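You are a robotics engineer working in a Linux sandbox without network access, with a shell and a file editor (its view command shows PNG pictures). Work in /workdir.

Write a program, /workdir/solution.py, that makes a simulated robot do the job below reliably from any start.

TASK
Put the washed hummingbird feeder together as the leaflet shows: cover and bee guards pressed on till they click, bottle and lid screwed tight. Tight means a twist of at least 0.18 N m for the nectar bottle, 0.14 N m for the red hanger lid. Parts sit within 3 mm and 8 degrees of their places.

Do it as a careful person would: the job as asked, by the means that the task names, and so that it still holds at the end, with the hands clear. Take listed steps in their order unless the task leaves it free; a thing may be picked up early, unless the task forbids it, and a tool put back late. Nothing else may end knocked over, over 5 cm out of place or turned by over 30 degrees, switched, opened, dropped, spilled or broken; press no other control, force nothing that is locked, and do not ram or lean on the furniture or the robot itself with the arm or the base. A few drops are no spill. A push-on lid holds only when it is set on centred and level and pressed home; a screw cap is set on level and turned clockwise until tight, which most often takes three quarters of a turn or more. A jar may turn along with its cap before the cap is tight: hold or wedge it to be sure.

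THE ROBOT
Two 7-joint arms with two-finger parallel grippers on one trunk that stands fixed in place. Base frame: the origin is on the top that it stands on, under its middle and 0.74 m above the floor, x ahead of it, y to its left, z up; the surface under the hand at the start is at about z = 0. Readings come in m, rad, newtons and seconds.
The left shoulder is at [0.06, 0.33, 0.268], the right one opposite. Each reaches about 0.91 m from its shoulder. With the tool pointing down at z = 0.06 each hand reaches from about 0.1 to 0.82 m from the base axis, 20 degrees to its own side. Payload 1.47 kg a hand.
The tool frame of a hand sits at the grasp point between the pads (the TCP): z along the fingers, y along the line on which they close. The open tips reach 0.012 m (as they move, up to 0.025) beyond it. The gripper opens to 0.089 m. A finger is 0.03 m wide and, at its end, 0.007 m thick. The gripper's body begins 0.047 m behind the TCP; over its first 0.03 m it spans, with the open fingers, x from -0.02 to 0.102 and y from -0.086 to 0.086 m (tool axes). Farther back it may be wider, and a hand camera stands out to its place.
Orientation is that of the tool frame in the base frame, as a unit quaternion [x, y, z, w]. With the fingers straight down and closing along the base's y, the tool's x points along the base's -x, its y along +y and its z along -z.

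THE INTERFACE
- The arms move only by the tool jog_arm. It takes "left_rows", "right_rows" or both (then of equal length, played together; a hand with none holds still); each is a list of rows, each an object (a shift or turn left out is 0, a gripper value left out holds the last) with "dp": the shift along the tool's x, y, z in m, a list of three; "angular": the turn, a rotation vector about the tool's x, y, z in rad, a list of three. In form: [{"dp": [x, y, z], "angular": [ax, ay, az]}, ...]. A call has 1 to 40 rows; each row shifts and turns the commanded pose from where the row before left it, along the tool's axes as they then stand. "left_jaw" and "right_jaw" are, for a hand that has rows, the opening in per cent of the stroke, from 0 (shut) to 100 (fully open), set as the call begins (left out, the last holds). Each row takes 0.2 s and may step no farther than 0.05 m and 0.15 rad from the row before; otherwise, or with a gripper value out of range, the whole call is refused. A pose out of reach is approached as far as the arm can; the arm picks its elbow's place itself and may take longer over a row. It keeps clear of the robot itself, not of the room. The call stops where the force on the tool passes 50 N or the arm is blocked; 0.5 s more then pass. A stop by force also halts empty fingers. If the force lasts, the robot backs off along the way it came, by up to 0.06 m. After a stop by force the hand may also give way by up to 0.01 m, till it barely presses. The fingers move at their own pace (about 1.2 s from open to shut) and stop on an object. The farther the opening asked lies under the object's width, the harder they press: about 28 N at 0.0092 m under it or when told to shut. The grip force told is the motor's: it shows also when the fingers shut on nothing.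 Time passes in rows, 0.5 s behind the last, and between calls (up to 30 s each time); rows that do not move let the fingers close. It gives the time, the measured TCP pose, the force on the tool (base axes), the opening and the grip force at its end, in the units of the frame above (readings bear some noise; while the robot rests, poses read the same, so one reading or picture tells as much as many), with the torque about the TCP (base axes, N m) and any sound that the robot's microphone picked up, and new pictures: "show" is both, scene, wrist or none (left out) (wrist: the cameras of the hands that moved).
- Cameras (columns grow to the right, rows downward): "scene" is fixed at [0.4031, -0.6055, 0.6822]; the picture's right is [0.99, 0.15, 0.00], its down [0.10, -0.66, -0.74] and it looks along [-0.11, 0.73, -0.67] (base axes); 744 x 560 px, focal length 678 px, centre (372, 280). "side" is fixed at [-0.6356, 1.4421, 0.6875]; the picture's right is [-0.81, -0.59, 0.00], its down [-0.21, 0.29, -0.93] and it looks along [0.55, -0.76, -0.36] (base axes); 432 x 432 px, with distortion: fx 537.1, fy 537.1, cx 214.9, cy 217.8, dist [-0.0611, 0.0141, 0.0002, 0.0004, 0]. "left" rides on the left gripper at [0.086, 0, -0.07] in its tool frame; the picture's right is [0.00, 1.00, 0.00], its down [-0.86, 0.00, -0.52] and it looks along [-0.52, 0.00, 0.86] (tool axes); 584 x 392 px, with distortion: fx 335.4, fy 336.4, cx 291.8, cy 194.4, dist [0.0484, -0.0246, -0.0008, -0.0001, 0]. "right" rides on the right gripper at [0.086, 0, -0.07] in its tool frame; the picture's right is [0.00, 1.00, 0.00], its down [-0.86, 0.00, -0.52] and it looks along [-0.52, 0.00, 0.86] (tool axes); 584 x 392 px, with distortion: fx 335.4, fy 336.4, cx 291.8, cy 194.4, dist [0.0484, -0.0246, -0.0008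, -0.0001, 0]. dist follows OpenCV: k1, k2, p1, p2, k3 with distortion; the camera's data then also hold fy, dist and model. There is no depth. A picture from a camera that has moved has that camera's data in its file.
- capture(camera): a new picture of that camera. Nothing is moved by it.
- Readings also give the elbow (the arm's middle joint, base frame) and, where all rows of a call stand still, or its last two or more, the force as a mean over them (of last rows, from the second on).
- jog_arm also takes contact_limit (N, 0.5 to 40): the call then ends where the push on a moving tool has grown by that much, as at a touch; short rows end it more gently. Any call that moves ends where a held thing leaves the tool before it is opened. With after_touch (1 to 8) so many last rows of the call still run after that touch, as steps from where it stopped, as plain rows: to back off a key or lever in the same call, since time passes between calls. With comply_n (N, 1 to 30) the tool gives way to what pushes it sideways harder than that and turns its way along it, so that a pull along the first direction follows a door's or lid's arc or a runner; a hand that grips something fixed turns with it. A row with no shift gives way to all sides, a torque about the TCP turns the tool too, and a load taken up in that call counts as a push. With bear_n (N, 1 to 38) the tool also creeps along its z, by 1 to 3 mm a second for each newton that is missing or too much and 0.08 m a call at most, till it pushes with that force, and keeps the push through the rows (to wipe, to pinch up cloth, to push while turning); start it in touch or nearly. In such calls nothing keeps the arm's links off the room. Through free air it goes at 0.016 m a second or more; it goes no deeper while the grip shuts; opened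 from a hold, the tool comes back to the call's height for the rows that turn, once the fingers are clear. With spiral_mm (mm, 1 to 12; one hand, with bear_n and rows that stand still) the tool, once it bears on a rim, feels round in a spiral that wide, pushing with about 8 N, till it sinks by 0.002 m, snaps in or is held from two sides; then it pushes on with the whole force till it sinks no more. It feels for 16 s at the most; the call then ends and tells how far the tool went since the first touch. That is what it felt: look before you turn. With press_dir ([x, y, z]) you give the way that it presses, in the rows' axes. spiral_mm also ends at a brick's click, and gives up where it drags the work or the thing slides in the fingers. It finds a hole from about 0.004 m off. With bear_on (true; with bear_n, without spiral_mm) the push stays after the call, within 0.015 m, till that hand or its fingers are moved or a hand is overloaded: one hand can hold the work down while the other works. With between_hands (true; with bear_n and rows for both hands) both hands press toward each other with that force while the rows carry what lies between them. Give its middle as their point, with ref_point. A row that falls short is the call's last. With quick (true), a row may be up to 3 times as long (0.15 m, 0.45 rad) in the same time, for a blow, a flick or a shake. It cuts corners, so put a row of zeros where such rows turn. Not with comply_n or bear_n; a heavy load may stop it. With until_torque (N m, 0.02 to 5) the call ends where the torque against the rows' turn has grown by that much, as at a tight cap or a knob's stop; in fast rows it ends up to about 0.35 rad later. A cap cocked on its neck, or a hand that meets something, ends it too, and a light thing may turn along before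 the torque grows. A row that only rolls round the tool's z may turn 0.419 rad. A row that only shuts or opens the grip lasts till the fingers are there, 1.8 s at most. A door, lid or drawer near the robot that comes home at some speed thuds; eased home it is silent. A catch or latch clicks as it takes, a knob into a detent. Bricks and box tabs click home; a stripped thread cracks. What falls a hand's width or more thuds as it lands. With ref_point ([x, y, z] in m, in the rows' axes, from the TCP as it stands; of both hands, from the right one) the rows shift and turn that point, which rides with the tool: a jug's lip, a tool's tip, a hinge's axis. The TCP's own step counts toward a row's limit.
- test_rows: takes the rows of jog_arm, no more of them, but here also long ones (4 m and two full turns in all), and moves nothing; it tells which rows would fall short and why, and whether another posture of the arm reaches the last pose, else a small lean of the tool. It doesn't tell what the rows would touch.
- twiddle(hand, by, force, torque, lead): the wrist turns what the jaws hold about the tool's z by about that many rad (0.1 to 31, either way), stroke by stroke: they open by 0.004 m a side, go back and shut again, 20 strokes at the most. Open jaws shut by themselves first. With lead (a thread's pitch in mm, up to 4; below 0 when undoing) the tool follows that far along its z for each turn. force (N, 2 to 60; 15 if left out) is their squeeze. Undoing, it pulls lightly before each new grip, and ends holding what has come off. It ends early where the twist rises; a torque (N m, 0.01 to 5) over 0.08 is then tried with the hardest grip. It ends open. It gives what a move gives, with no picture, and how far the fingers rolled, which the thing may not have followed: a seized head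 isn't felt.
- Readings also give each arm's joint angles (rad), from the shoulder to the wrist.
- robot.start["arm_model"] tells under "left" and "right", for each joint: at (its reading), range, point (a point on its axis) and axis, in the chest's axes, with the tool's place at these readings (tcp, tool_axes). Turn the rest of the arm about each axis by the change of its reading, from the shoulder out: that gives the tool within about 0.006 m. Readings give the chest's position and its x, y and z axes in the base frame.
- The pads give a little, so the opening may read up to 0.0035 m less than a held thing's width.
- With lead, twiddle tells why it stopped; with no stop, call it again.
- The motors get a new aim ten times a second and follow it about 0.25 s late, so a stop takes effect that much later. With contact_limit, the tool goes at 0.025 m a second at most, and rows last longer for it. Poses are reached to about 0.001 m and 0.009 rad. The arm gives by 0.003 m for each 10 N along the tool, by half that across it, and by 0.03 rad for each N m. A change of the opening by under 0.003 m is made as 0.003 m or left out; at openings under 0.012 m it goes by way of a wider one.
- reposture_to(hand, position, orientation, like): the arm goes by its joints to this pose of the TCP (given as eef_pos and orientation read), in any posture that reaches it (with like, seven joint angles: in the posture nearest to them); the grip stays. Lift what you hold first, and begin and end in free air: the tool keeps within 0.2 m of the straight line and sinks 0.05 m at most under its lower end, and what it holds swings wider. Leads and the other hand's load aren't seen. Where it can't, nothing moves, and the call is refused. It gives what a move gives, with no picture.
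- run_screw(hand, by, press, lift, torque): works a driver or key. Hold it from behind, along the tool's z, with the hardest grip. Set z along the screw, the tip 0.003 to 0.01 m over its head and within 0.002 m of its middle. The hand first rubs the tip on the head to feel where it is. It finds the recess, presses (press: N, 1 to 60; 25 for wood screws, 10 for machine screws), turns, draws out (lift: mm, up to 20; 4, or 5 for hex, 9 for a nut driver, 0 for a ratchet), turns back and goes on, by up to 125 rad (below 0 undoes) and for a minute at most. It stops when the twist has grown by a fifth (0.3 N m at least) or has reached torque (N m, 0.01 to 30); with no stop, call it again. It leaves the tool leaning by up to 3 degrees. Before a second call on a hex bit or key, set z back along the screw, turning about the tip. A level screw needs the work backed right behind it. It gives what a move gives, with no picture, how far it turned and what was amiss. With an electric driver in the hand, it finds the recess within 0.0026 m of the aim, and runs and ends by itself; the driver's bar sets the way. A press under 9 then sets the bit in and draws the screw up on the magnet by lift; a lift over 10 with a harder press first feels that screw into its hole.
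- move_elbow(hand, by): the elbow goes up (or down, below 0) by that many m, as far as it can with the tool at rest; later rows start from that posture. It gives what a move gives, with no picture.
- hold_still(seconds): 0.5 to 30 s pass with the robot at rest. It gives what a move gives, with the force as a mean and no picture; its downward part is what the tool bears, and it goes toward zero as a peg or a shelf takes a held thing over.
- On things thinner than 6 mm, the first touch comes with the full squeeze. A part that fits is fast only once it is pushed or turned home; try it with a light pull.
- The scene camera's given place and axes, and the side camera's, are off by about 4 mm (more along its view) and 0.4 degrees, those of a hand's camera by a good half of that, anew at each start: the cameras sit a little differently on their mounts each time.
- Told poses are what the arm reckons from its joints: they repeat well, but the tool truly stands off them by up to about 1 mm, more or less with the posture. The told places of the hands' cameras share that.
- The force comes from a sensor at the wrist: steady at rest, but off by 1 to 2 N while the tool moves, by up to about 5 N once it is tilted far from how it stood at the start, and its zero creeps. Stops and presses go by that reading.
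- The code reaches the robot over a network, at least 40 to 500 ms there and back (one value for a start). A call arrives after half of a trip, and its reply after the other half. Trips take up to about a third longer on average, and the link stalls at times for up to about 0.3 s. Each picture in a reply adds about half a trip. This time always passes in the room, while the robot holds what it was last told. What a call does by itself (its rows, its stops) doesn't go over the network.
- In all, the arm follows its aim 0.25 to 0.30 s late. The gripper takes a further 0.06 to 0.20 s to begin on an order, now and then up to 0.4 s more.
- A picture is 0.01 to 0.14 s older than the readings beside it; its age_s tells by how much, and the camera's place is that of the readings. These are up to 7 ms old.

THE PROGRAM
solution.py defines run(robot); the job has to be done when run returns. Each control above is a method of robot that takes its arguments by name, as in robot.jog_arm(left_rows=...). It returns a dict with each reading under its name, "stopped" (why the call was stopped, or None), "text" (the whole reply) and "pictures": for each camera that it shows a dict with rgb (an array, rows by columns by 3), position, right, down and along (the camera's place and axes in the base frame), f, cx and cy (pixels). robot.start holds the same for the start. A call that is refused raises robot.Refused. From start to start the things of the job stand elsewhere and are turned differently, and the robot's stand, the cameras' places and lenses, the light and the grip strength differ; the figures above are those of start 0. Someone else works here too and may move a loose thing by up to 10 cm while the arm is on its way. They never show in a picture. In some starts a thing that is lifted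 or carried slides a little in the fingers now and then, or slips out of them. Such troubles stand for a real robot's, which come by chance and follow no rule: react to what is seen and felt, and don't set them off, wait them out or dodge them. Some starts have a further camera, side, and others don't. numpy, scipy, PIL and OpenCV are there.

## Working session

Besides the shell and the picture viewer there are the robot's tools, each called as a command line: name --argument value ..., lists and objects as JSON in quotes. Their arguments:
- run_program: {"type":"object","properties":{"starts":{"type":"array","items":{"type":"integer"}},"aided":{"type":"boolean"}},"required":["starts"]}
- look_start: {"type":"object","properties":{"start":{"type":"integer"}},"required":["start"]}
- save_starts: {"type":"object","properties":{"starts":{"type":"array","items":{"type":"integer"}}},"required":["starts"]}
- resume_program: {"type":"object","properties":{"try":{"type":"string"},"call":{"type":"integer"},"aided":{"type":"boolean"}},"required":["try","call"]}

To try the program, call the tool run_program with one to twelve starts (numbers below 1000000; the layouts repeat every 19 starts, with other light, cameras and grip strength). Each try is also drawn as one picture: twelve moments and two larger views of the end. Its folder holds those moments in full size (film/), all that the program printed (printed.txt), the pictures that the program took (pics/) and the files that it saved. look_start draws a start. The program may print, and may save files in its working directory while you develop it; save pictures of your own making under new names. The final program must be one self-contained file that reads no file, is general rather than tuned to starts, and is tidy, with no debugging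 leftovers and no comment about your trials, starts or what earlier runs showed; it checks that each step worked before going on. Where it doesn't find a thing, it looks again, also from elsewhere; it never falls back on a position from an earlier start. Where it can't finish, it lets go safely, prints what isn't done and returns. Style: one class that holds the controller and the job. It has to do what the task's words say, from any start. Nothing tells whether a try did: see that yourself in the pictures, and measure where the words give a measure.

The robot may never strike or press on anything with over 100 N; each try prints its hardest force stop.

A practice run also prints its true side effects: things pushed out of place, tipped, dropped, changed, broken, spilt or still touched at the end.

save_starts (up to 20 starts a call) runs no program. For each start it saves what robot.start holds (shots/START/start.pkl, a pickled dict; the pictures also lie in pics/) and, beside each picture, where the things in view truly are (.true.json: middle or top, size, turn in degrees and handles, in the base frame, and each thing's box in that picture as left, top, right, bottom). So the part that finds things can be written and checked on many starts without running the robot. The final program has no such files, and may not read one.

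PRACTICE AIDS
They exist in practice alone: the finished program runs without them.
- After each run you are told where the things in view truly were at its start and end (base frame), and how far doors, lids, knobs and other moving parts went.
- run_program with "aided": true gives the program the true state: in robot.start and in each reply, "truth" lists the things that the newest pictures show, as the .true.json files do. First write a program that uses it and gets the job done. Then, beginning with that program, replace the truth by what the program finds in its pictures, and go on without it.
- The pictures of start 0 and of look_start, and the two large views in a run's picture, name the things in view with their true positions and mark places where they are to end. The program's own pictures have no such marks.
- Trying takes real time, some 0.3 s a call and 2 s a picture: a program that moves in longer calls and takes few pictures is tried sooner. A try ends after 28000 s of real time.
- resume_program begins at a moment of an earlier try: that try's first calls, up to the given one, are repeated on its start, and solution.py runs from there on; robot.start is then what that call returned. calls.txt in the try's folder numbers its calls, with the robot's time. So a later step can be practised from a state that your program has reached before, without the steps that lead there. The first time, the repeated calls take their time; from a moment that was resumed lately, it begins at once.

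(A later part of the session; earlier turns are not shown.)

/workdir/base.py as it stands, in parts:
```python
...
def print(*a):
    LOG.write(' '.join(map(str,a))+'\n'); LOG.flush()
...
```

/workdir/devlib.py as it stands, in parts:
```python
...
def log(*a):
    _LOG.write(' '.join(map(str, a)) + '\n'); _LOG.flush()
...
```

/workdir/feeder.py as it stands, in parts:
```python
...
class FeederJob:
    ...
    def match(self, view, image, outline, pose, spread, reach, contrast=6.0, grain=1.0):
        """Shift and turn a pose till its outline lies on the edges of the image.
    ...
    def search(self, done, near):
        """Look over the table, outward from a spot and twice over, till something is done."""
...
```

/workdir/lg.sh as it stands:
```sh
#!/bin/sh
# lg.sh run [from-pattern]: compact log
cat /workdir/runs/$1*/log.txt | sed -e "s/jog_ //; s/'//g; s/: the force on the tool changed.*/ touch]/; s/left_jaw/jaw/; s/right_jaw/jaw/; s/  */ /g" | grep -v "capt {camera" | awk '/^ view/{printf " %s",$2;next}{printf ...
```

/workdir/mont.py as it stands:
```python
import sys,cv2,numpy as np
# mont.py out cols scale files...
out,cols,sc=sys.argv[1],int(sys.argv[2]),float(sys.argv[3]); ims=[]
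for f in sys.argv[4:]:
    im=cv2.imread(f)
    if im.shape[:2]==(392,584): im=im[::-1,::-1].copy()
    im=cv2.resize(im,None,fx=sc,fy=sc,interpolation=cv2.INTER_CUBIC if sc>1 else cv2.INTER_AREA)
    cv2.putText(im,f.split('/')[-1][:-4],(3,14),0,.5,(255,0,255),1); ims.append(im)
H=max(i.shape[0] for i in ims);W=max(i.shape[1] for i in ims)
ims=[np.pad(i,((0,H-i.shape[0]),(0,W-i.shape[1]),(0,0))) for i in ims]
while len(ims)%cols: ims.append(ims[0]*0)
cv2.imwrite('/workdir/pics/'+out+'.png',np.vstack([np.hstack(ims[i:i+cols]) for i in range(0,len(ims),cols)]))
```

run_program --starts '[5,9,10,15,6,11,13,16,18,12]' --aided true

```text
start 5: the program ran to its end; ended at 884 s after 404 calls; force stops 0; side effects: none; picture: runs/022_start5/film.png
truly, at the start (base frame, m): nectar basin middle [0.344, 0.062, 0.015], turned 15.0 degrees; green perch ring middle [0.291, 0.26, 0.006], turned -78.0 degrees; white feeder flower middle [0.435, 0.485, 0.006], turned 21.0 degrees; white feeder flower middle [0.476, -0.05, 0.006], turned 33.0 degrees; white feeder flower middle [0.565, 0.153, 0.006], turned 150.0 degrees; white feeder flower middle [0.562, -0.126, 0.006], turned 32.0 degrees; black seal ring middle [0.235, -0.192, 0.003], turned 6.0 degrees; red basin cover middle [0.376, -0.101, 0.016], turned -89.0 degrees; yellow bee guard middle [0.377, -0.235, 0.007], turned -51.0 degrees; yellow bee guard middle [0.492, 0.207, 0.007], turned 87.0 degrees; yellow bee guard middle [0.273, -0.332, 0.007], turned -17.0 degrees; yellow bee guard middle [0.465, -0.001, 0.007], turned -160.0 degrees; nectar bottle middle [0.064, -0.145, 0.028], turned 75.0 degrees; red hanger lid middle [0.443, -0.229, 0.018], turned -32.0 degrees; leaflet middle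 [0.712, 0.108, 0.133], turned -92.0 degrees
truly, at the end (base frame, m): nectar basin middle [0.375, 0.045, 0.015], turned 10.0 degrees; green perch ring middle [0.375, 0.046, 0.01], turned -80.0 degrees; white feeder flower middle [0.35, 0.012, 0.04], turned 89.0 degrees; white feeder flower middle [0.407, 0.02, 0.04], turned 35.0 degrees; white feeder flower middle [0.4, 0.077, 0.04], turned 124.0 degrees; white feeder flower middle [0.342, 0.069, 0.04], turned 107.0 degrees; black seal ring middle [0.376, 0.044, 0.037], turned -40.0 degrees; red basin cover middle [0.375, 0.045, 0.038], turned -82.0 degrees; yellow bee guard middle [0.342, 0.07, 0.053], turned -117.0 degrees; yellow bee guard middle [0.4, 0.077, 0.053], turned 170.0 degrees; yellow bee guard middle [0.35, 0.012, 0.053], turned -73.0 degrees; yellow bee guard middle [0.408, 0.02, 0.053], turned -77.0 degrees; nectar bottle middle [0.375, 0.045, 0.096], turned -30.0 degrees; red hanger lid middle [0.375, 0.045, 0.16], turned -37.0 degrees; leaflet middle [0.712, 0.108, 0.133], turned -92.0 degrees
The feeder is put together.

start 9: the program ran to its end; ended at 864 s after 410 calls; force stops 0; side effects: none; picture: runs/022_start9/film.png
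truly, at the start (base frame, m): nectar basin middle [0.476, 0.024, 0.015], turned 8.0 degrees; green perch ring middle [0.26, -0.086, 0.006], turned -70.0 degrees; white feeder flower middle [0.333, 0.08, 0.006], turned -174.0 degrees; white feeder flower middle [0.18, 0.059, 0.006], turned -81.0 degrees; white feeder flower middle [0.269, 0.08, 0.006], turned -59.0 degrees; white feeder flower middle [0.263, 0.139, 0.006], turned 164.0 degrees; black seal ring middle [0.648, -0.084, 0.003], turned -9.0 degrees; red basin cover middle [0.508, -0.148, 0.016], turned -83.0 degrees; yellow bee guard middle [0.462, 0.161, 0.007], turned -77.0 degrees; yellow bee guard middle [0.233, 0.192, 0.007], turned -30.0 degrees; yellow bee guard middle [0.709, 0.217, 0.007], turned -179.0 degrees; yellow bee guard middle [0.823, 0.105, 0.007], turned 164.0 degrees; nectar bottle middle [0.661, -0.217, 0.028], turned -133.0 degrees; red hanger lid middle [0.651, 0.057, 0.018], turned 49.0 degrees; leaflet middle [0.474, 0.35, 0.133], turned 0.0 degrees
truly, at the end (base frame, m): nectar basin middle [0.508, 0.028, 0.015], turned 5.0 degrees; green perch ring middle [0.507, 0.028, 0.01], turned -69.0 degrees; white feeder flower middle [0.545, 0.01, 0.04], turned 154.0 degrees; white feeder flower middle [0.49, -0.008, 0.04], turned -8.0 degrees; white feeder flower middle [0.525, 0.065, 0.04], turned -116.0 degrees; white feeder flower middle [0.471, 0.046, 0.04], turned 82.0 degrees; black seal ring middle [0.508, 0.028, 0.037], turned 3.0 degrees; red basin cover middle [0.508, 0.028, 0.038], turned -71.0 degrees; yellow bee guard middle [0.545, 0.01, 0.053], turned -120.0 degrees; yellow bee guard middle [0.471, 0.046, 0.053], turned -11.0 degrees; yellow bee guard middle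 [0.526, 0.065, 0.053], turned 97.0 degrees; yellow bee guard middle [0.49, -0.009, 0.053], turned -118.0 degrees; nectar bottle middle [0.508, 0.028, 0.096], turned -95.0 degrees; red hanger lid middle [0.508, 0.028, 0.16], turned 46.0 degrees; leaflet middle [0.474, 0.35, 0.133], turned 0.0 degrees
Setback in placing guard 1 of 4: the guard is no longer where it was
The feeder is put together.

start 10: the program ran to its end; ended at 620 s after 309 calls; force stops 0; side effects: hf guard0 is still touched; picture: runs/022_start10/film.png
truly, at the start (base frame, m): nectar basin middle [0.351, 0.26, 0.015], turned -92.0 degrees; green perch ring middle [0.272, 0.451, 0.006], turned -166.0 degrees; white feeder flower middle [0.427, 0.614, 0.006], turned -41.0 degrees; white feeder flower middle [0.552, 0.498, 0.006], turned 70.0 degrees; white feeder flower middle [0.514, 0.048, 0.006], turned 27.0 degrees; white feeder flower middle [0.491, 0.606, 0.006], turned 170.0 degrees; black seal ring middle [0.453, 0.225, 0.003], turned 8.0 degrees; red basin cover middle [0.195, 0.116, 0.016], turned 81.0 degrees; yellow bee guard middle [0.477, 0.323, 0.007], turned 104.0 degrees; yellow bee guard middle [0.556, 0.205, 0.007], turned -136.0 degrees; yellow bee guard middle [0.346, 0.078, 0.007], turned -76.0 degrees; yellow bee guard middle [0.299, -0.122, 0.007], turned 71.0 degrees; nectar bottle middle [0.494, -0.066, 0.028], turned 122.0 degrees; red hanger lid middle [0.382, 0.141, 0.018], turned 110.0 degrees; leaflet middle [0.718, 0.233, 0.133], turned -86.0 degrees
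truly, at the end (base frame, m): nectar basin middle [0.282, -0.024, 0.015], turned -88.0 degrees; green perch ring middle [0.284, -0.025, 0.01], turned -160.0 degrees; white feeder flower middle [0.263, -0.061, 0.041], turned 169.0 degrees; white feeder flower middle [0.246, -0.005, 0.041], turned 151.0 degrees; white feeder flower middle [0.302, 0.011, 0.041], turned -10.0 degrees; white feeder flower middle [0.318, -0.044, 0.041], turned -106.0 degrees; black seal ring middle [0.453, 0.225, 0.003], turned 8.0 degrees; red basin cover middle [0.282, -0.025, 0.039], turned 107.0 degrees; yellow bee guard middle [0.312, -0.042, 0.062], turned -59.0 degrees; yellow bee guard middle [0.263, -0.061, 0.054], turned 136.0 degrees; yellow bee guard middle [0.246, -0.005, 0.054], turned -165.0 degrees; yellow bee guard middle [0.302, 0.011, 0.054], turned 28.0 degrees; nectar bottle middle [0.494, -0.066, 0.028], turned 122.0 degrees; red hanger lid middle [0.382, 0.141, 0.018], turned 110.0 degrees
Setback in placing flower 3 of 4: the flower slipped out of the left hand
Setback in placing flower 3 of 4: the flower has moved
Setback in placing flower 4 of 4: the flower is no longer where it was
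Setback in placing guard 4 of 4: the guard slipped out of the left hand
Setback in placing guard 4 of 4: the guard slipped out of the left hand
Setback in placing guard 4 of 4: the guard does not go into its place
Not done: placing guard 4 of 4, placing seal 1 of 1, placing bottle 1 of 1, screwing the bottle tight, placing lid 1 of 1, screwing the lid tight

start 15: the program ran to its end; ended at 1018 s after 428 calls; force stops 0; side effects: none; picture: runs/022_start15/film.png
truly, at the start (base frame, m): nectar basin middle [0.55, -0.01, 0.015], turned 180.0 degrees; green perch ring middle [0.82, 0.063, 0.006], turned 75.0 degrees; white feeder flower middle [0.667, -0.019, 0.006], turned 127.0 degrees; white feeder flower middle [0.665, 0.041, 0.006], turned 48.0 degrees; white feeder flower middle [0.82, -0.164, 0.006], turned -107.0 degrees; white feeder flower middle [0.438, 0.02, 0.006], turned 51.0 degrees; black seal ring middle [0.136, -0.071, 0.003], turned -11.0 degrees; red basin cover middle [0.355, 0.228, 0.016], turned -142.0 degrees; yellow bee guard middle [0.657, 0.105, 0.007], turned 35.0 degrees; yellow bee guard middle [0.454, 0.068, 0.007], turned 128.0 degrees; yellow bee guard middle [0.356, 0.035, 0.007], turned -127.0 degrees; yellow bee guard middle [0.446, -0.047, 0.007], turned -80.0 degrees; nectar bottle middle [0.473, -0.154, 0.028], turned 28.0 degrees; red hanger lid middle [0.279, 0.068, 0.018], turned -170.0 degrees; leaflet middle [0.654, -0.366, 0.133], turned 175.0 degrees
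truly, at the end (base frame, m): nectar basin middle [0.591, 0.009, 0.015], turned 175.0 degrees; green perch ring middle [0.591, 0.007, 0.01], turned 100.0 degrees; white feeder flower middle [0.624, -0.016, 0.04], turned 108.0 degrees; white feeder flower middle [0.557, 0.032, 0.04], turned -180.0 degrees; white feeder flower middle [0.567, -0.025, 0.04], turned -89.0 degrees; white feeder flower middle [0.615, 0.042, 0.04], turned 127.0 degrees; black seal ring middle [0.591, 0.008, 0.037], turned -64.0 degrees; red basin cover middle [0.591, 0.009, 0.038], turned -170.0 degrees; yellow bee guard middle [0.558, 0.032, 0.053], turned 74.0 degrees; yellow bee guard middle [0.615, 0.042, 0.053], turned 33.0 degrees; yellow bee guard middle [0.567, -0.025, 0.053], turned 136.0 degrees; yellow bee guard middle [0.624, -0.015, 0.053], turned -131.0 degrees; nectar bottle middle [0.591, 0.009, 0.096], turned -62.0 degrees; red hanger lid middle [0.591, 0.009, 0.16], turned -171.0 degrees; leaflet middle [0.654, -0.366, 0.133], turned 175.0 degrees
Setback in placing flower 2 of 4: the flower has slid in the fingers
The feeder is put together.

start 6: the program ran to its end; ended at 941 s after 449 calls; force stops 0; side effects: none; picture: runs/022_start6/film.png
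truly, at the start (base frame, m): nectar basin middle [0.451, -0.034, 0.015], turned -156.0 degrees; green perch ring middle [0.187, -0.122, 0.006], turned -85.0 degrees; white feeder flower middle [0.207, 0.168, 0.006], turned 86.0 degrees; white feeder flower middle [0.321, 0.092, 0.006], turned 152.0 degrees; white feeder flower middle [0.231, 0.04, 0.006], turned -23.0 degrees; white feeder flower middle [0.434, 0.22, 0.006], turned -106.0 degrees; black seal ring middle [0.812, -0.108, 0.003], turned -50.0 degrees; red basin cover middle [0.705, 0.154, 0.016], turned 125.0 degrees; yellow bee guard middle [0.486, 0.161, 0.007], turned -124.0 degrees; yellow bee guard middle [0.436, 0.123, 0.007], turned 158.0 degrees; yellow bee guard middle [0.862, -0.001, 0.007], turned 171.0 degrees; yellow bee guard middle [0.732, 0.026, 0.007], turned 129.0 degrees; nectar bottle middle [0.621, -0.066, 0.028], turned -10.0 degrees; red hanger lid middle [0.611, -0.245, 0.018], turned 167.0 degrees; leaflet middle [0.505, 0.374, 0.133], turned 0.0 degrees
truly, at the end (base frame, m): nectar basin middle [0.482, -0.027, 0.015], turned -163.0 degrees; green perch ring middle [0.483, -0.026, 0.01], turned -91.0 degrees; white feeder flower middle [0.451, -0.054, 0.04], turned 6.0 degrees; white feeder flower middle [0.509, -0.058, 0.04], turned -156.0 degrees; white feeder flower middle [0.512, 0.0, 0.04], turned 42.0 degrees; white feeder flower middle [0.454, 0.004, 0.04], turned 168.0 degrees; black seal ring middle [0.482, -0.027, 0.037], turned -48.0 degrees; red basin cover middle [0.482, -0.027, 0.038], turned 87.0 degrees; yellow bee guard middle [0.512, 0.001, 0.053], turned 144.0 degrees; yellow bee guard middle [0.509, -0.057, 0.053], turned 140.0 degrees; yellow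 bee guard middle [0.451, -0.054, 0.053], turned -118.0 degrees; yellow bee guard middle [0.454, 0.004, 0.053], turned 140.0 degrees; nectar bottle middle [0.482, -0.027, 0.096], turned -26.0 degrees; red hanger lid middle [0.482, -0.027, 0.16], turned 161.0 degrees; leaflet middle [0.505, 0.374, 0.133], turned 0.0 degrees
Setback in placing flower 4 of 4: the flower has moved
Setback in placing flower 4 of 4: the flower is no longer where it was
The feeder is put together.

start 11: the program ran to its end; ended at 978 s after 439 calls; force stops 0; side effects: none; picture: runs/022_start11/film.png
truly, at the start (base frame, m): nectar basin middle [0.237, 0.156, 0.015], turned 47.0 degrees; green perch ring middle [0.334, 0.407, 0.006], turned -2.0 degrees; white feeder flower middle [0.508, 0.419, 0.006], turned -103.0 degrees; white feeder flower middle [0.415, 0.106, 0.006], turned -26.0 degrees; white feeder flower middle [0.459, 0.309, 0.006], turned -72.0 degrees; white feeder flower middle [0.521, 0.336, 0.006], turned 124.0 degrees; black seal ring middle [0.382, -0.167, 0.003], turned 34.0 degrees; red basin cover middle [0.272, -0.055, 0.016], turned -172.0 degrees; yellow bee guard middle [0.521, 0.139, 0.007], turned -148.0 degrees; yellow bee guard middle [0.477, 0.155, 0.007], turned -24.0 degrees; yellow bee guard middle [0.484, -0.012, 0.007], turned -136.0 degrees; yellow bee guard middle [0.147, -0.052, 0.007], turned 163.0 degrees; nectar bottle middle [0.227, -0.204, 0.028], turned -126.0 degrees; red hanger lid middle [0.496, -0.107, 0.018], turned -142.0 degrees; leaflet middle [0.669, 0.204, 0.133], turned -93.0 degrees
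truly, at the end (base frame, m): nectar basin middle [0.249, 0.197, 0.015], turned 42.0 degrees; green perch ring middle [0.249, 0.197, 0.01], turned -13.0 degrees; white feeder flower middle [0.214, 0.175, 0.04], turned -148.0 degrees; white feeder flower middle [0.27, 0.163, 0.04], turned 14.0 degrees; white feeder flower middle [0.284, 0.219, 0.04], turned -4.0 degrees; white feeder flower middle [0.227, 0.232, 0.04], turned 122.0 degrees; black seal ring middle [0.249, 0.197, 0.037], turned 62.0 degrees; red basin cover middle [0.249, 0.197, 0.038], turned 167.0 degrees; yellow bee guard middle [0.227, 0.232, 0.053], turned -86.0 degrees; yellow bee guard middle [0.283, 0.219, 0.053], turned 53.0 degrees; yellow bee guard middle [0.214, 0.175, 0.053], turned -58.0 degrees; yellow bee guard middle [0.271, 0.162, 0.053], turned -125.0 degrees; nectar bottle middle [0.249, 0.197, 0.096], turned -93.0 degrees; red hanger lid middle [0.249, 0.197, 0.16], turned -145.0 degrees; leaflet middle [0.669, 0.204, 0.133], turned -93.0 degrees
The feeder is put together.

start 13: the program ran to its end; ended at 1236 s after 504 calls; force stops 0; side effects: none; picture: runs/022_start13/film.png
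truly, at the start (base frame, m): nectar basin middle [0.477, 0.044, 0.015], turned -93.0 degrees; green perch ring middle [0.221, -0.13, 0.006], turned -144.0 degrees; white feeder flower middle [0.104, 0.157, 0.006], turned -171.0 degrees; white feeder flower middle [0.229, 0.138, 0.006], turned -63.0 degrees; white feeder flower middle [0.404, -0.07, 0.006], turned 38.0 degrees; white feeder flower middle [0.21, 0.214, 0.006], turned -180.0 degrees; black seal ring middle [0.751, -0.011, 0.003], turned -76.0 degrees; red basin cover middle [0.637, 0.002, 0.016], turned 11.0 degrees; yellow bee guard middle [0.835, 0.117, 0.007], turned 45.0 degrees; yellow bee guard middle [0.515, -0.157, 0.007], turned -18.0 degrees; yellow bee guard middle [0.836, 0.016, 0.007], turned -130.0 degrees; yellow bee guard middle [0.693, 0.141, 0.007], turned -61.0 degrees; nectar bottle middle [0.559, -0.218, 0.028], turned -5.0 degrees; red hanger lid middle [0.699, -0.19, 0.018], turned -34.0 degrees; leaflet middle [0.519, 0.335, 0.133], turned -4.0 degrees
truly, at the end (base frame, m): nectar basin middle [0.512, 0.059, 0.015], turned -87.0 degrees; green perch ring middle [0.511, 0.058, 0.01], turned -138.0 degrees; white feeder flower middle [0.508, 0.018, 0.04], turned -131.0 degrees; white feeder flower middle [0.514, 0.1, 0.04], turned -130.0 degrees; white feeder flower middle [0.552, 0.056, 0.04], turned 105.0 degrees; white feeder flower middle [0.47, 0.062, 0.04], turned 103.0 degrees; black seal ring middle [0.511, 0.059, 0.037], turned -95.0 degrees; red basin cover middle [0.512, 0.059, 0.038], turned 41.0 degrees; yellow bee guard middle [0.508, 0.018, 0.053], turned 128.0 degrees; yellow bee guard middle [0.552, 0.056, 0.054], turned 71.0 degrees; yellow bee guard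 middle [0.471, 0.062, 0.053], turned -105.0 degrees; yellow bee guard middle [0.515, 0.1, 0.053], turned -134.0 degrees; nectar bottle middle [0.512, 0.059, 0.096], turned -43.0 degrees; red hanger lid middle [0.512, 0.059, 0.16], turned -33.0 degrees; leaflet middle [0.519, 0.335, 0.133], turned -4.0 degrees
Setback in placing flower 4 of 4: the flower has moved
Setback in placing flower 4 of 4: the flower is no longer where it was
Setback in placing guard 1 of 4: the guard has slid in the fingers
Setback in placing seal 1 of 1: the seal slipped out of the left hand
Not sure: a guard was pressed on, but no click was heard
The feeder is put together.

start 16: the program ran to its end; ended at 900 s after 467 calls; force stops 0; side effects: none; picture: runs/022_start16/film.png
truly, at the start (base frame, m): nectar basin middle [0.293, 0.364, 0.015], turned -86.0 degrees; green perch ring middle [0.264, 0.573, 0.006], turned 173.0 degrees; white feeder flower middle [0.397, 0.512, 0.006], turned 171.0 degrees; white feeder flower middle [0.43, 0.456, 0.006], turned -96.0 degrees; white feeder flower middle [0.402, 0.213, 0.006], turned -16.0 degrees; white feeder flower middle [0.516, 0.251, 0.006], turned 70.0 degrees; black seal ring middle [0.151, 0.025, 0.003], turned -13.0 degrees; red basin cover middle [0.195, 0.151, 0.016], turned 49.0 degrees; yellow bee guard middle [0.471, 0.273, 0.007], turned -175.0 degrees; yellow bee guard middle [0.439, -0.009, 0.007], turned -179.0 degrees; yellow bee guard middle [0.415, 0.141, 0.007], turned 65.0 degrees; yellow bee guard middle [0.33, 0.041, 0.007], turned 158.0 degrees; nectar bottle middle [0.413, -0.09, 0.028], turned 18.0 degrees; red hanger lid middle [0.479, 0.103, 0.018], turned -110.0 degrees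; leaflet middle [0.683, 0.305, 0.133], turned -90.0 degrees
truly, at the end (base frame, m): nectar basin middle [0.413, 0.334, 0.015], turned 159.0 degrees; green perch ring middle [0.413, 0.334, 0.01], turned 57.0 degrees; white feeder flower middle [0.372, 0.324, 0.04], turned -22.0 degrees; white feeder flower middle [0.422, 0.294, 0.04], turned 139.0 degrees; white feeder flower middle [0.452, 0.344, 0.04], turned -58.0 degrees; white feeder flower middle [0.403, 0.374, 0.04], turned 32.0 degrees; black seal ring middle [0.413, 0.334, 0.037], turned -165.0 degrees; red basin cover middle [0.413, 0.334, 0.038], turned -31.0 degrees; yellow bee guard middle [0.423, 0.294, 0.053], turned 150.0 degrees; yellow bee guard middle [0.373, 0.324, 0.053], turned 151.0 degrees; yellow bee guard middle [0.452, 0.344, 0.053], turned -116.0 degrees; yellow bee guard middle [0.402, 0.374, 0.053], turned -37.0 degrees; nectar bottle middle [0.413, 0.334, 0.096], turned -105.0 degrees; red hanger lid middle [0.479, 0.103, 0.018], turned -110.0 degrees; leaflet middle [0.683, 0.305, 0.133], turned -90.0 degrees; red cartridge middle [0.4, -0.875, 0.032], turned -90.0 degrees
Setback in placing basin 1 of 1: the basin slipped out of the left hand
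Setback in placing perch 1 of 1: the perch slipped out of the left hand
Setback in screwing the bottle tight: the bottle does not screw in
Setback in screwing the bottle tight: the bottle does not screw in
Setback in screwing the bottle tight: the bottle does not screw in
Not done: screwing the bottle tight, placing lid 1 of 1, screwing the lid tight

start 18: the program ran to its end; ended at 618 s after 282 calls; force stops 0; side effects: none; picture: runs/022_start18/film.png
truly, at the start (base frame, m): nectar basin middle [0.287, 0.285, 0.015], turned -115.0 degrees; green perch ring middle [0.509, 0.361, 0.006], turned -124.0 degrees; white feeder flower middle [0.337, -0.013, 0.006], turned 19.0 degrees; white feeder flower middle [0.252, 0.042, 0.006], turned 19.0 degrees; white feeder flower middle [0.541, 0.088, 0.006], turned 141.0 degrees; white feeder flower middle [0.512, -0.073, 0.006], turned -86.0 degrees; black seal ring middle [0.336, -0.137, 0.003], turned 178.0 degrees; red basin cover middle [0.235, -0.162, 0.016], turned -1.0 degrees; yellow bee guard middle [0.455, 0.206, 0.007], turned 49.0 degrees; yellow bee guard middle [0.367, -0.322, 0.007], turned -80.0 degrees; yellow bee guard middle [0.465, -0.082, 0.007], turned 9.0 degrees; yellow bee guard middle [0.084, -0.245, 0.007], turned -125.0 degrees; nectar bottle middle [0.45, -0.206, 0.028], turned 10.0 degrees; red hanger lid middle [0.468, -0.346, 0.018], turned -109.0 degrees; leaflet middle [0.719, 0.0, 0.133], turned -90.0 degrees
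truly, at the end (base frame, m): nectar basin middle [0.33, 0.201, 0.015], turned -109.0 degrees; green perch ring middle [0.329, 0.2, 0.01], turned -115.0 degrees; white feeder flower middle [0.313, 0.238, 0.04], turned -68.0 degrees; white feeder flower middle [0.367, 0.218, 0.04], turned -12.0 degrees; white feeder flower middle [0.292, 0.184, 0.04], turned 59.0 degrees; white feeder flower middle [0.347, 0.164, 0.04], turned 7.0 degrees; black seal ring middle [0.336, -0.137, 0.003], turned 178.0 degrees; red basin cover middle [0.33, 0.201, 0.038], turned -21.0 degrees; yellow bee guard middle [0.367, 0.218, 0.053], turned -32.0 degrees; yellow bee guard middle [0.367, -0.322, 0.007], turned -80.0 degrees; yellow bee guard middle [0.313, 0.238, 0.053], turned -71.0 degrees; yellow bee guard middle [0.293, 0.183, 0.054], turned -161.0 degrees; nectar bottle middle [0.45, -0.206, 0.028], turned 10.0 degrees; red hanger lid middle [0.468, -0.346, 0.018], turned -109.0 degrees
Setback in placing flower 4 of 4: the flower has slid in the fingers
Setback in placing guard 4 of 4: the guard is out of reach
Setback in placing guard 4 of 4: the guard is out of reach
Setback in placing guard 4 of 4: the guard is out of reach
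Not sure: a guard was pressed on, but no click was heard
Not done: placing guard 4 of 4, placing seal 1 of 1, placing bottle 1 of 1, screwing the bottle tight, placing lid 1 of 1, screwing the lid tight

start 12: the program ran to its end; ended at 1038 s after 473 calls; force stops 0; side effects: none; picture: runs/022_start12/film.png
truly, at the start (base frame, m): nectar basin middle [0.387, 0.323, 0.015], turned -172.0 degrees; green perch ring middle [0.14, 0.492, 0.006], turned 78.0 degrees; white feeder flower middle [0.439, 0.517, 0.006], turned 22.0 degrees; white feeder flower middle [0.394, 0.575, 0.006], turned 121.0 degrees; white feeder flower middle [0.46, 0.462, 0.006], turned -167.0 degrees; white feeder flower middle [0.338, 0.208, 0.006], turned -151.0 degrees; black seal ring middle [0.082, -0.046, 0.003], turned 142.0 degrees; red basin cover middle [0.272, 0.074, 0.016], turned -105.0 degrees; yellow bee guard middle [0.29, 0.305, 0.007], turned 122.0 degrees; yellow bee guard middle [0.204, 0.235, 0.007], turned 59.0 degrees; yellow bee guard middle [0.487, 0.287, 0.007], turned -120.0 degrees; yellow bee guard middle [0.45, 0.05, 0.007], turned 177.0 degrees; nectar bottle middle [0.463, -0.065, 0.028], turned -135.0 degrees; red hanger lid middle [0.218, -0.173, 0.018], turned -148.0 degrees; leaflet middle [0.653, 0.289, 0.133], turned -97.0 degrees
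truly, at the end (base frame, m): nectar basin middle [0.449, 0.365, 0.015], turned -173.0 degrees; green perch ring middle [0.449, 0.366, 0.01], turned 73.0 degrees; white feeder flower middle [0.43, 0.402, 0.04], turned -61.0 degrees; white feeder flower middle [0.468, 0.329, 0.04], turned 43.0 degrees; white feeder flower middle [0.485, 0.385, 0.04], turned 174.0 degrees; white feeder flower middle [0.413, 0.346, 0.04], turned -81.0 degrees; black seal ring middle [0.45, 0.366, 0.037], turned 177.0 degrees; red basin cover middle [0.449, 0.365, 0.038], turned -107.0 degrees; yellow bee guard middle [0.43, 0.402, 0.054], turned 29.0 degrees; yellow bee guard middle [0.413, 0.346, 0.053], turned -3.0 degrees; yellow bee guard middle [0.485, 0.385, 0.054], turned -53.0 degrees; yellow bee guard middle [0.468, 0.329, 0.053], turned 82.0 degrees; nectar bottle middle [0.449, 0.365, 0.096], turned -151.0 degrees; red hanger lid middle [0.449, 0.365, 0.16], turned -152.0 degrees; leaflet middle [0.653, 0.289, 0.133], turned -97.0 degrees
Setback in placing cover 1 of 1: the cover has moved
Setback in placing cover 1 of 1: the cover is no longer where it was
Not sure: a guard was pressed on, but no click was heard
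The feeder is put together.
```

```bash
cd /workdir; for s in 13 12; do W=190 ./lg.sh 022_start$s | grep -m1 -B11 -A7 "bear_n: 30}.*gap1[45]" | sed 's/ T\[[^]]*\]//; s/yaw-*[0-9]* z/z/' | cut -c1-135; echo; done; grep -h "bear_n': [123][0-9]}.*gap1[45]" runs/022*/log.txt | sed "s/.*bear_n': \([0-9]*\)}.*gap[^ ]*/\1/" | cut -c1-30 | sort | uniq -c
```

```text
193 t456 r [521.7 40. 88.1] z[ 0.2 -0. ] F[0.8, 0.5, 0.2] gap14.8/27.6 
194 t458 {contact_limit: 2.5} r [522. 40.4 78.8] z[ 0.2 -0. ] F[0.0, 0.8, 0.0] gap14.8/27.6 ["stopped in row 7 (right hand) touch]
195 t459 {contact_limit: 2.5} r [521.9 40.4 78.6] z[ 0.2 -0. ] F[-0.1, 0.8, -0.1] gap14.8/28.0 ["stopped in row 3 (right hand) touch]
196 t462 {press_dir: [-0.003984406065728713, 0.0003317008058731025, 0.999992007209497], bear_n: 5} r [522.7 40.8 78.3] z[0.2 0.2] F[-1.
197 t463 {contact_limit: 2.5} r [522.5 40.8 77.8] z[ 0.2 -0. ] F[0.2, 0.9, -0.2] gap14.8/27.9 ["stopped in row 2 (right hand) touch]
198 t481 {press_dir: [-0.003984406065728713, 0.0003317008058731025, 0.999992007209497], bear_n: 8, spiral_mm: 3} r [523.3 37.1 73.6] z[
199 t483 {jaw: 27.0} r [523.2 36.9 73.7] z[0. 0.3] F[0.8, 1.0, -0.7] gap23.8/0.1 
200 t484 r [522.1 34. 70.7] z[-0.1 -0.1] F[0.6, 1.0, -0.2] gap23.8/0.0 
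201 t486 {jaw: 0.0} r [522.1 34.2 70.7] z[-0.1 -0.1] F[0.6, 1.1, -0.4] gap14.4/28.1 
202 t488 {bear_n: 18} r [524.7 36.3 70.3] z[0.4 0.2] F[-2.8, -2.6, 16.6] gap14.4/28.1 
203 t491 {bear_n: 24} r [525.6 37.3 70.3] z[0.4 0.3] F[-5.8, -4.3, 24.3] gap14.4/27.9 
204 t494 {bear_n: 30} r [526.6 38.1 70.2] z[0.6 0.4] F[-5.7, -4.9, 29.4] gap14.4/27.7 
205 t496 {jaw: 27.0} r [526.6 38.2 70.6] z[0.6 0.4] F[0.4, 0.8, -0.3] gap23.8/0.0 
206 t497 r [526.9 38.2 69.9] z[0.9 0.6] F[0.3, 0.3, 19.1] gap24.8/2.9 
207 t499 {jaw: 0.0} r [527.5 37.9 70.3] z[0.6 0.2] F[-0.2, -1.0, 20.4] gap14.4/27.8 
208 t502 {bear_n: 18} r [527.6 38.1 70.3] z[0.6 0.2] F[0.0, -0.7, 19.0] gap14.4/28.1 
209 t504 {bear_n: 24} r [527.6 38.1 70.2] z[0.7 0.6] F[-0.4, -1.8, 23.8] gap14.4/28.0 
210 t507 {bear_n: 30} r [527.7 38.5 70.1] z[0.7 0.6] F[-2.9, -3.6, 29.9] gap14.4/27.7 
211 t509 {jaw: 27.0} r [527.5 38.3 70.5] z[0.7 0.6] F[0.1, 0.5, -0.2] gap23.8/0.0 

174 t348 l [442.6 379.8 87.4] z[-0.1 0.2] F[0.0, 0.0, 0.4] gap14.9/28.4 
175 t350 {contact_limit: 2.5} l [442.3 379.8 77.8] z[0.2 0.2] F[0.2, 0.0, 0.2] gap14.9/27.8 ["stopped in row 7 (left hand) touch]
176 t351 {contact_limit: 2.5} l [442.4 379.8 77.9] z[0.2 0.2] F[0.2, -0.1, 0.4] gap14.9/27.7 ["stopped in row 2 (left hand) touch]
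177 t353 {press_dir: [-0.0043772423373274845, 0.0009094270609516005, 0.9999900062960335], bear_n: 5} l [442.7 379.9 77.8] z[0.1 0.3] F[
178 t354 {contact_limit: 2.5} l [442.7 379.9 77.7] z[0.2 0.2] F[-0.1, 0.1, 0.5] gap14.9/27.3 ["stopped in row 2 (left hand) touch]
179 t372 {press_dir: [-0.0043772423373274845, 0.0009094270609516005, 0.9999900062960335], bear_n: 8, spiral_mm: 3} l [442.8 383. 72.9] 
180 t374 {jaw: 27.0} l [442.6 382.9 73.1] z[-0.1 0.1] F[-0.1, 0.0, 0.5] gap23.8/0.1 
181 t375 l [442.6 382.8 71.2] z[-0.1 0.1] F[0.0, 0.0, 0.0] gap23.8/0.1 
182 t376 {jaw: 0.0} l [442.6 382.8 71.2] z[-0.1 0.1] F[-0.4, -0.2, 0.0] gap14.9/27.7 
183 t378 {bear_n: 18} l [444.2 383.3 70. ] z[ 0.1 -0.1] F[-4.8, -1.4, 18.8] gap14.9/27.8 
184 t381 {bear_n: 24} l [445.1 383.5 69.7] z[0.2 0.1] F[-6.4, -1.2, 24.6] gap14.9/27.8 
185 t383 {bear_n: 30} l [446.1 383.6 70. ] z[0.4 0.1] F[-8.0, -1.1, 30.6] gap14.9/28.0 
186 t385 {jaw: 27.0} l [446.4 383.4 70.8] z[0.3 0.1] F[-0.1, -0.1, -0.2] gap23.8/0.0 
187 t386 l [446.7 383.2 69.8] z[0.5 0.4] F[-1.3, -1.1, 18.3] gap24.4/1.9 
188 t387 {jaw: 0.0} l [446.5 383.7 70. ] z[0.7 0.2] F[-1.3, 0.6, 18.0] gap14.5/26.9 
189 t390 {bear_n: 18} l [446.6 383.7 70. ] z[0.7 0.2] F[-1.1, 0.6, 17.9] gap14.5/27.6 
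190 t392 {bear_n: 24} l [447.2 383.6 69.9] z[0.7 0.2] F[-4.3, 0.2, 25.0] gap14.5/26.6 
191 t394 {bear_n: 30} l [448.1 383.9 70. ] z[0.4 0.1] F[-3.9, -0.9, 28.6] gap14.5/26.2 
192 t396 {jaw: 27.0} l [447.9 383.9 70.4] z[0.4 0.1] F[-0.2, -0.2, 0.2] gap23.8/0.0 

      8 18 
     34 18 ['heard: snap']
      6 24 
      1 24 ['heard: pop']
      1 24 ['heard: snap']
      7 30 
```

```bash
cd /workdir && cat > t8.py <<'E'
import re,glob,numpy as np,sys
for d in sorted(glob.glob(f'runs/{sys.argv[1]}*')):
    L=[l for l in open(d+'/log.txt').read().split('\n') if not l.strip().startswith(('view','inhand'))]; out=[]
    for i,l in enumerate(L):
        m=re.match(r'\s+hold (\w+) .*true-own \[(.*?)\] yaw (\S+) tilt (\S+)',l)
        if m and L[i+1].strip().startswith('feeder') and m[1] in sys.argv[2:]:
            f=re.match(r'.*true-own \[(.*?)\]',L[i+1]); e=np.array(m[2].split(),float)-np.array(f[1].split(),float)
            k=next((k for k in range(i+2,i+30) if k>=len(L) or re.search('attach|##|hold ',L[k])),i+30); S=' '.join(L[i+2:k])
            if 'contact_limit' in S: out.append(f"{m[1][0]}{np.hypot(*e[:2]):.1f}"+('B' if "bear_n': 5" in S else '')+('S' if 'spiral' in S else '')+(f'({L[i+2].split()[0]})' if 'bear_n\': 5' in S else ''))
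    print(d[9:],' '.join(out))
E
python3 t8.py 022 guard flower seal bottle;  python3 t8.py 021 guard; W=190 ./lg.sh 022_start13 | grep -B9 -A0 "^193 t" | sed 's/ F\[[^]]*\] T\[[^]]*\]//' | cut -c1-135
```

```text
start10 f0.6 f0.5 f0.4 f0.4 g0.5 g1.0 g0.9 g3.5BS(266)
start11 f0.4 f0.7B(118) f0.7 f1.2 g0.5 g0.8 g0.5 s0.5
start12 f2.2BS(98) f0.8 f0.3B(137) f0.7 g0.6BS(209) g0.6 g1.0BS(280) s0.7
start13 f0.1 f0.4 f0.5B(111) f1.1 g1.0BS(193) g0.9BS(229) g0.1 g0.4 s1.0
start15 f0.4 f0.8 f0.4 f1.1 g0.4 g0.9 g0.9 s0.9
start16 f1.0 f0.4 f0.6 f0.4 g0.7 g0.8 g0.8 s0.5
start18 f0.1 f0.8BS(117) f0.6 f0.7 g0.6 g0.4 g0.8BS(261)
start5 f0.3 f0.2 f0.2 f0.6 g1.1 g0.6 g1.0 s0.6
start6 f0.3 f0.2 f0.3 f0.4B(132) g0.7 g0.4B(178) g0.6 g0.2 s1.2
start9 f0.5 f0.6 f0.1 g0.9 g0.6 g0.6 g0.3B(233) s1.1
start0 g0.5BS(147) g0.7 g0.7
start10 g1.4 g0.4BS(230) g0.9
start12 g0.4 g0.4 g0.9BS(235)
start15 
start2 g0.4 g0.9 g0.5BS(164)
start5 
start6 g0.5 g0.4B(163) g0.7 g0.6
start9 
189 t446 r [601.3 100.1 27.4] yaw0 z[-0. 0.1] gap14.8/28.2  v069
190 t449 r [600.5 100.2 86.7] yaw0 z[-0.1 -0.3] gap14.8/27.7  v070
 inhand guard steady 0.34
 hold guard [600. 100. 59.3] r[-0.3 0.4 90. ] true-own [ 0. -0. -0.3] yaw 72.0 tilt 0
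191 t451 repo r [521.6 39.8 116.1] yaw-9 z[ 0.1 -0. ] gap14.8/28.0 q[ 0.66 0.52 0.01 1.67 -0.01 0.96 0.84] 
192 t453 r [521.4 39.8 115.1] yaw-9 z[ 0.1 -0. ] gap14.8/28.1  v071
 inhand guard steady 0.20
 hold guard [521. 39.9 87.7] r[-0.2 0. 80.9] true-own [0. 0.1 0.3] yaw 63.0 tilt 0
 feeder cover [481. 47.1 22. ] r[ 0. 0. -9.6] true-own [-1. -0.1 0. ] yaw 36.0 tilt 0
193 t456 r [521.7 40. 88.1] yaw-10 z[ 0.2 -0. ] gap14.8/27.6 
```

```bash
cd /workdir && grep -l "heard: pop" runs/02*/log.txt; grep -h "heard" runs/022*/log.txt | sed 's/.*\(heard[^]]*\).*/\1/' | sort | uniq -c; W=200 ./lg.sh $(grep -l "heard: pop" runs/022*/log.txt | head -1 | cut -d/ -f2) | grep -B3 -A4 "pop" | sed 's/ T\[[^]]*\]//; s/yaw-*[0-9]* z/z/' | cut -c1-125; echo; W=300 ./lg.sh 022_start16 | grep -m1 -B42 "does not screw" | grep -E "bear|limit|hold|attach|feeder" | sed 's/yaw\(-*[0-9]*\) z\[[^]]*\]/\1/; s/stopped in/ST/' | cut -c1-140 | head -20;  W=300 ./lg.sh 022_start16 | grep -A7 -m2 "hold bottle" | tail -22 | grep -E "hold|attach|feeder|limit" | cut -c1-130
```

```text
runs/022_start10/log.txt
runs/022_start12/log.txt
      3 heard
      2 heard: pop'
     45 heard: snap'
273 t543 l [326.5 -43.4 75.8] z[-0.1 0. ] F[0.1, 0.1, 0.1] gap24.1/0.1 
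274 t544 {jaw: 0.0} l [326.5 -43.4 75.8] z[-0.1 0. ] F[0.1, 0.3, 0.0] gap14.8/27.5 
275 t546 {bear_n: 18} l [329.1 -45.8 73.6] z[ 0.2 -0.4] F[-0.1, 3.0, 16.0] gap14.8/27.7 
276 t549 {bear_n: 24} l [330.6 -48. 72.1] z[ 0.6 -0.6] F[0.5, 2.1, 21.9] gap14.8/27.9 [heard: pop]
277 t551 {bear_n: 30} l [331.5 -49.1 71.9] z[ 0.6 -0.8] F[-0.6, 4.2, 30.0] gap14.8/28.0 
278 t552 {jaw: 27.0} l [331.6 -49. 72. ] z[ 0.7 -0.8] F[0.3, -0.1, -0.2] gap24.1/0.0 
279 t554 l [331.7 -48.8 69.8] z[ 0.5 -0.8] F[3.5, -2.1, 16.0] gap24.9/1.8 
 FORGET guard [435.2 344.1 0. ] r[0. 0. 0.]

330 t671 {contact_limit: 5} l [391.1 340.9 140.7] -232 F[0.1, 0.3, 0.4] T[-0.05, 0.01, -0.02] gap88.7/0.0 
332 t683 {bear_n: 8, until_torque: 0.07} l [392.3 339.8 139.8] -124 F[-1.7, -1.6, 8.7] T[-0.02, 0.2, 0.01] gap55.9/27.1 
337 t702 {bear_n: 8, until_torque: 0.07} l [395. 339.7 139.2] -139 F[1.1, -0.3, 7.8] T[0.03, 0.25, 0.01] gap54.7/27.6 
342 t718 {bear_n: 8, until_torque: 0.07} l [396.8 338.7 138. ] -154 F[-0.6, -0.6, 8.5] T[0.06, 0.22, 0.0] gap55.9/27.4 
347 t734 {bear_n: 8, until_torque: 0.07} l [397.3 338.4 137.2] -168 F[-0.2, 0.4, 6.7] T[-0.02, 0.15, 0.01] gap55.3/27.1 
352 t745 {bear_n: 8, until_torque: 0.07} l [399. 338.9 137. ] -14 F[0.1, -0.2, 1.1] T[-0.09, 0.01, -0.03] gap55.6/26.6 [ST row 12 (left hand
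357 t752 {bear_n: 8, until_torque: 0.07} l [399.8 339.5 137.7] 60 F[1.0, 1.0, 0.7] T[-0.06, 0.08, -0.02] gap55.6/27.3 [ST row 3 (left hand):
362 t759 {bear_n: 8, until_torque: 0.07} l [400.8 340. 137.6] 60 F[0.1, 0.7, 1.6] T[-0.03, 0.09, 0.03] gap55.9/26.8 [ST row 3 (left hand): t
367 t765 {bear_n: 8, until_torque: 0.07} l [401.6 340.5 137.7] 60 F[-0.4, 0.9, 1.3] T[0.03, 0.04, -0.04] gap55.6/27.6 [ST row 2 (left hand):
 hold bottle [466.2 -73.1 109.6] r[ 36.4 -82.9 -9.8] true-own [ 1.3 -0.1 -1.2] yaw 24.0 tilt 90
 hold bottle [455.2 357.1 72.2] r[ 0.3 -0.8 -15. ] true-own [-0.4 0.1 -1.2] yaw 15.0 tilt 1
 feeder cover [392.6 340.6 22. ] r[ 0. 0. 37.] true-own [-0.6 0.4 -0. ] yaw 82.0 tilt 0
 hold bottle [392. 340.2 71.5] r[ -0.1 0.3 -14.8] true-own [-0.3 -0.3 -0.5] yaw 15.0 tilt 1
```

```bash
cd /workdir && W=300 ./lg.sh 022_start12 | grep -B7 -A3 "pop" | sed 's/ T\[[^]]*\]//; s/yaw-*[0-9]* z\[[^]]*\]//; s/press_dir: \[[^]]*\]//; s/stopped in/ST/' | cut -c1-135; W=200 ./lg.sh 022_start10 | sed -n '/guard slipped/,$p' | grep -E "##|measure|hold|FORG|attach" | cut -c1-120 | head -16; python3 mont.py m1 3 0.62 $(W=300 ./lg.sh 022_start10 | sed -n '/guard slipped/,$p' | grep -o "v[0-9][0-9][0-9]" | sed 's#.*#runs/022_start10/&.png#' | sed -n '2p;3p;8p;9p;12p;13p'); W=200 ./lg.sh 022_start18 | grep -B3 -m1 "out of reach" | cut -c1-150
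```

```text
213 t434 {contact_limit: 2.5} l [391.1 395.1 77.9]  F[-0.5, -0.1, 0.6] gap14.9/28.2 ["ST row 3 (left hand) touch]
214 t451 {, bear_n: 8, spiral_mm: 3} l [390.2 397. 73.1]  F[-0.8, -3.1, 8.6] gap14.9/27.5 [the left tool went since the first touch: [-
215 t452 {jaw: 27.0} l [390.2 397. 73.2]  F[-0.2, -0.1, 0.0] gap24.1/0.1 
216 t454 l [388.5 397.7 70.9]  F[-0.1, 0.0, 0.1] gap24.1/0.1 
217 t455 {jaw: 0.0} l [388.6 397.7 70.9]  F[0.1, 0.1, -0.1] gap14.9/28.0 
218 t457 {bear_n: 18} l [390.6 398.6 70.2]  F[-6.1, 0.1, 18.3] gap14.9/27.9 
219 t459 {bear_n: 24} l [391.6 399.2 69.9]  F[-7.1, -1.9, 24.5] gap14.9/28.3 [heard: snap]
220 t461 {jaw: 27.0} l [391.4 398.9 70.6]  F[-0.1, 0.1, 0.1] gap24.1/0.0 [heard: pop]
221 t463 l [389.2 398. 128.9]  F[0.0, -0.3, -0.1] gap24.1/0.0 
 attach guard [390.1 394.8 45.4] r[ 0. 0. 33.7] true-own [2.9 2.2 1.6] yaw 39.0 tilt 0
222 t465 {jaw: 100.0} l [389.7 398.1 129.2]  F[0.0, 0.0, 0.0] gap88.8/0.1 
## Setback in placing guard 4 of 4: the guard slipped out of the left hand
 measure guard [435.9 343.9 0. ] r[0. 0. 0.] true-own [2.1 0.1 0. ] yaw 53.0 tilt 180
 hold guard [434.8 344.2 60.2] r[-0. -0. 0.] true-own [ 3.2 -0.2 -0.2] yaw 53.0 tilt 180
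 hold guard [319. -45.4 88. ] r[ -0. -0. -28.4] true-own [ 3. -1.6 -0. ] yaw 25.0 tilt 180
 FORGET guard [435.2 344.1 0. ] r[0. 0. 0.]
## Setback in placing guard 4 of 4: the guard slipped out of the left hand
 measure guard [407.5 -39.5 0. ] r[0. 0. 0.] true-own [1.5 0.5 0. ] yaw 4.0 tilt 180
 hold guard [407.2 -40.1 59.7] r[-0. -0. 0.1] true-own [ 1.8 1.1 -0.7] yaw 4.0 tilt 179
 hold guard [310.4 -38.4 88.2] r[ -0.3 0.1 -58.2] true-own [ 2.6 -1.6 -0.2] yaw -58.0 tilt 179
 FORGET seal [348.2 -35.2 0. ] r[0. 0. 0.]
## Setback in placing guard 4 of 4: the guard does not go into its place
## Not done: placing guard 4 of 4, placing seal 1 of 1, placing bottle 1 of 1, screwing the bottle tight, placing lid 1 
 measure guard [ 84.3 -245.3 0. ] r[0. 0. 0.] true-own [-0.3 0.3 0. ] yaw -125.0 tilt 0
232 t510 {jaw: 33.75} l [ 97.4 -238.7 94.4] yaw-118 z[-19. -36.2] F[7.5, 4.1, 6.7] T[-0.21, -0.1, 0.31] gap31.7/3.9 
233 t512 l [ 78.5 -237.7 51.7] yaw-121 z[-21.3 -34.1] F[-0.2, 2.9, 1.0] T[-0.02, -0.03, 0.05] gap30.7/0.0  v079
234 t513 l [ 80.8 -238.6 50.5] yaw-121 z[-21. -34.2] F[-1.4, 2.1, 0.0] T[0.01, -0.01, 0.0] gap30.7/0.1 ["left hand out of reach, approached as far as 
```

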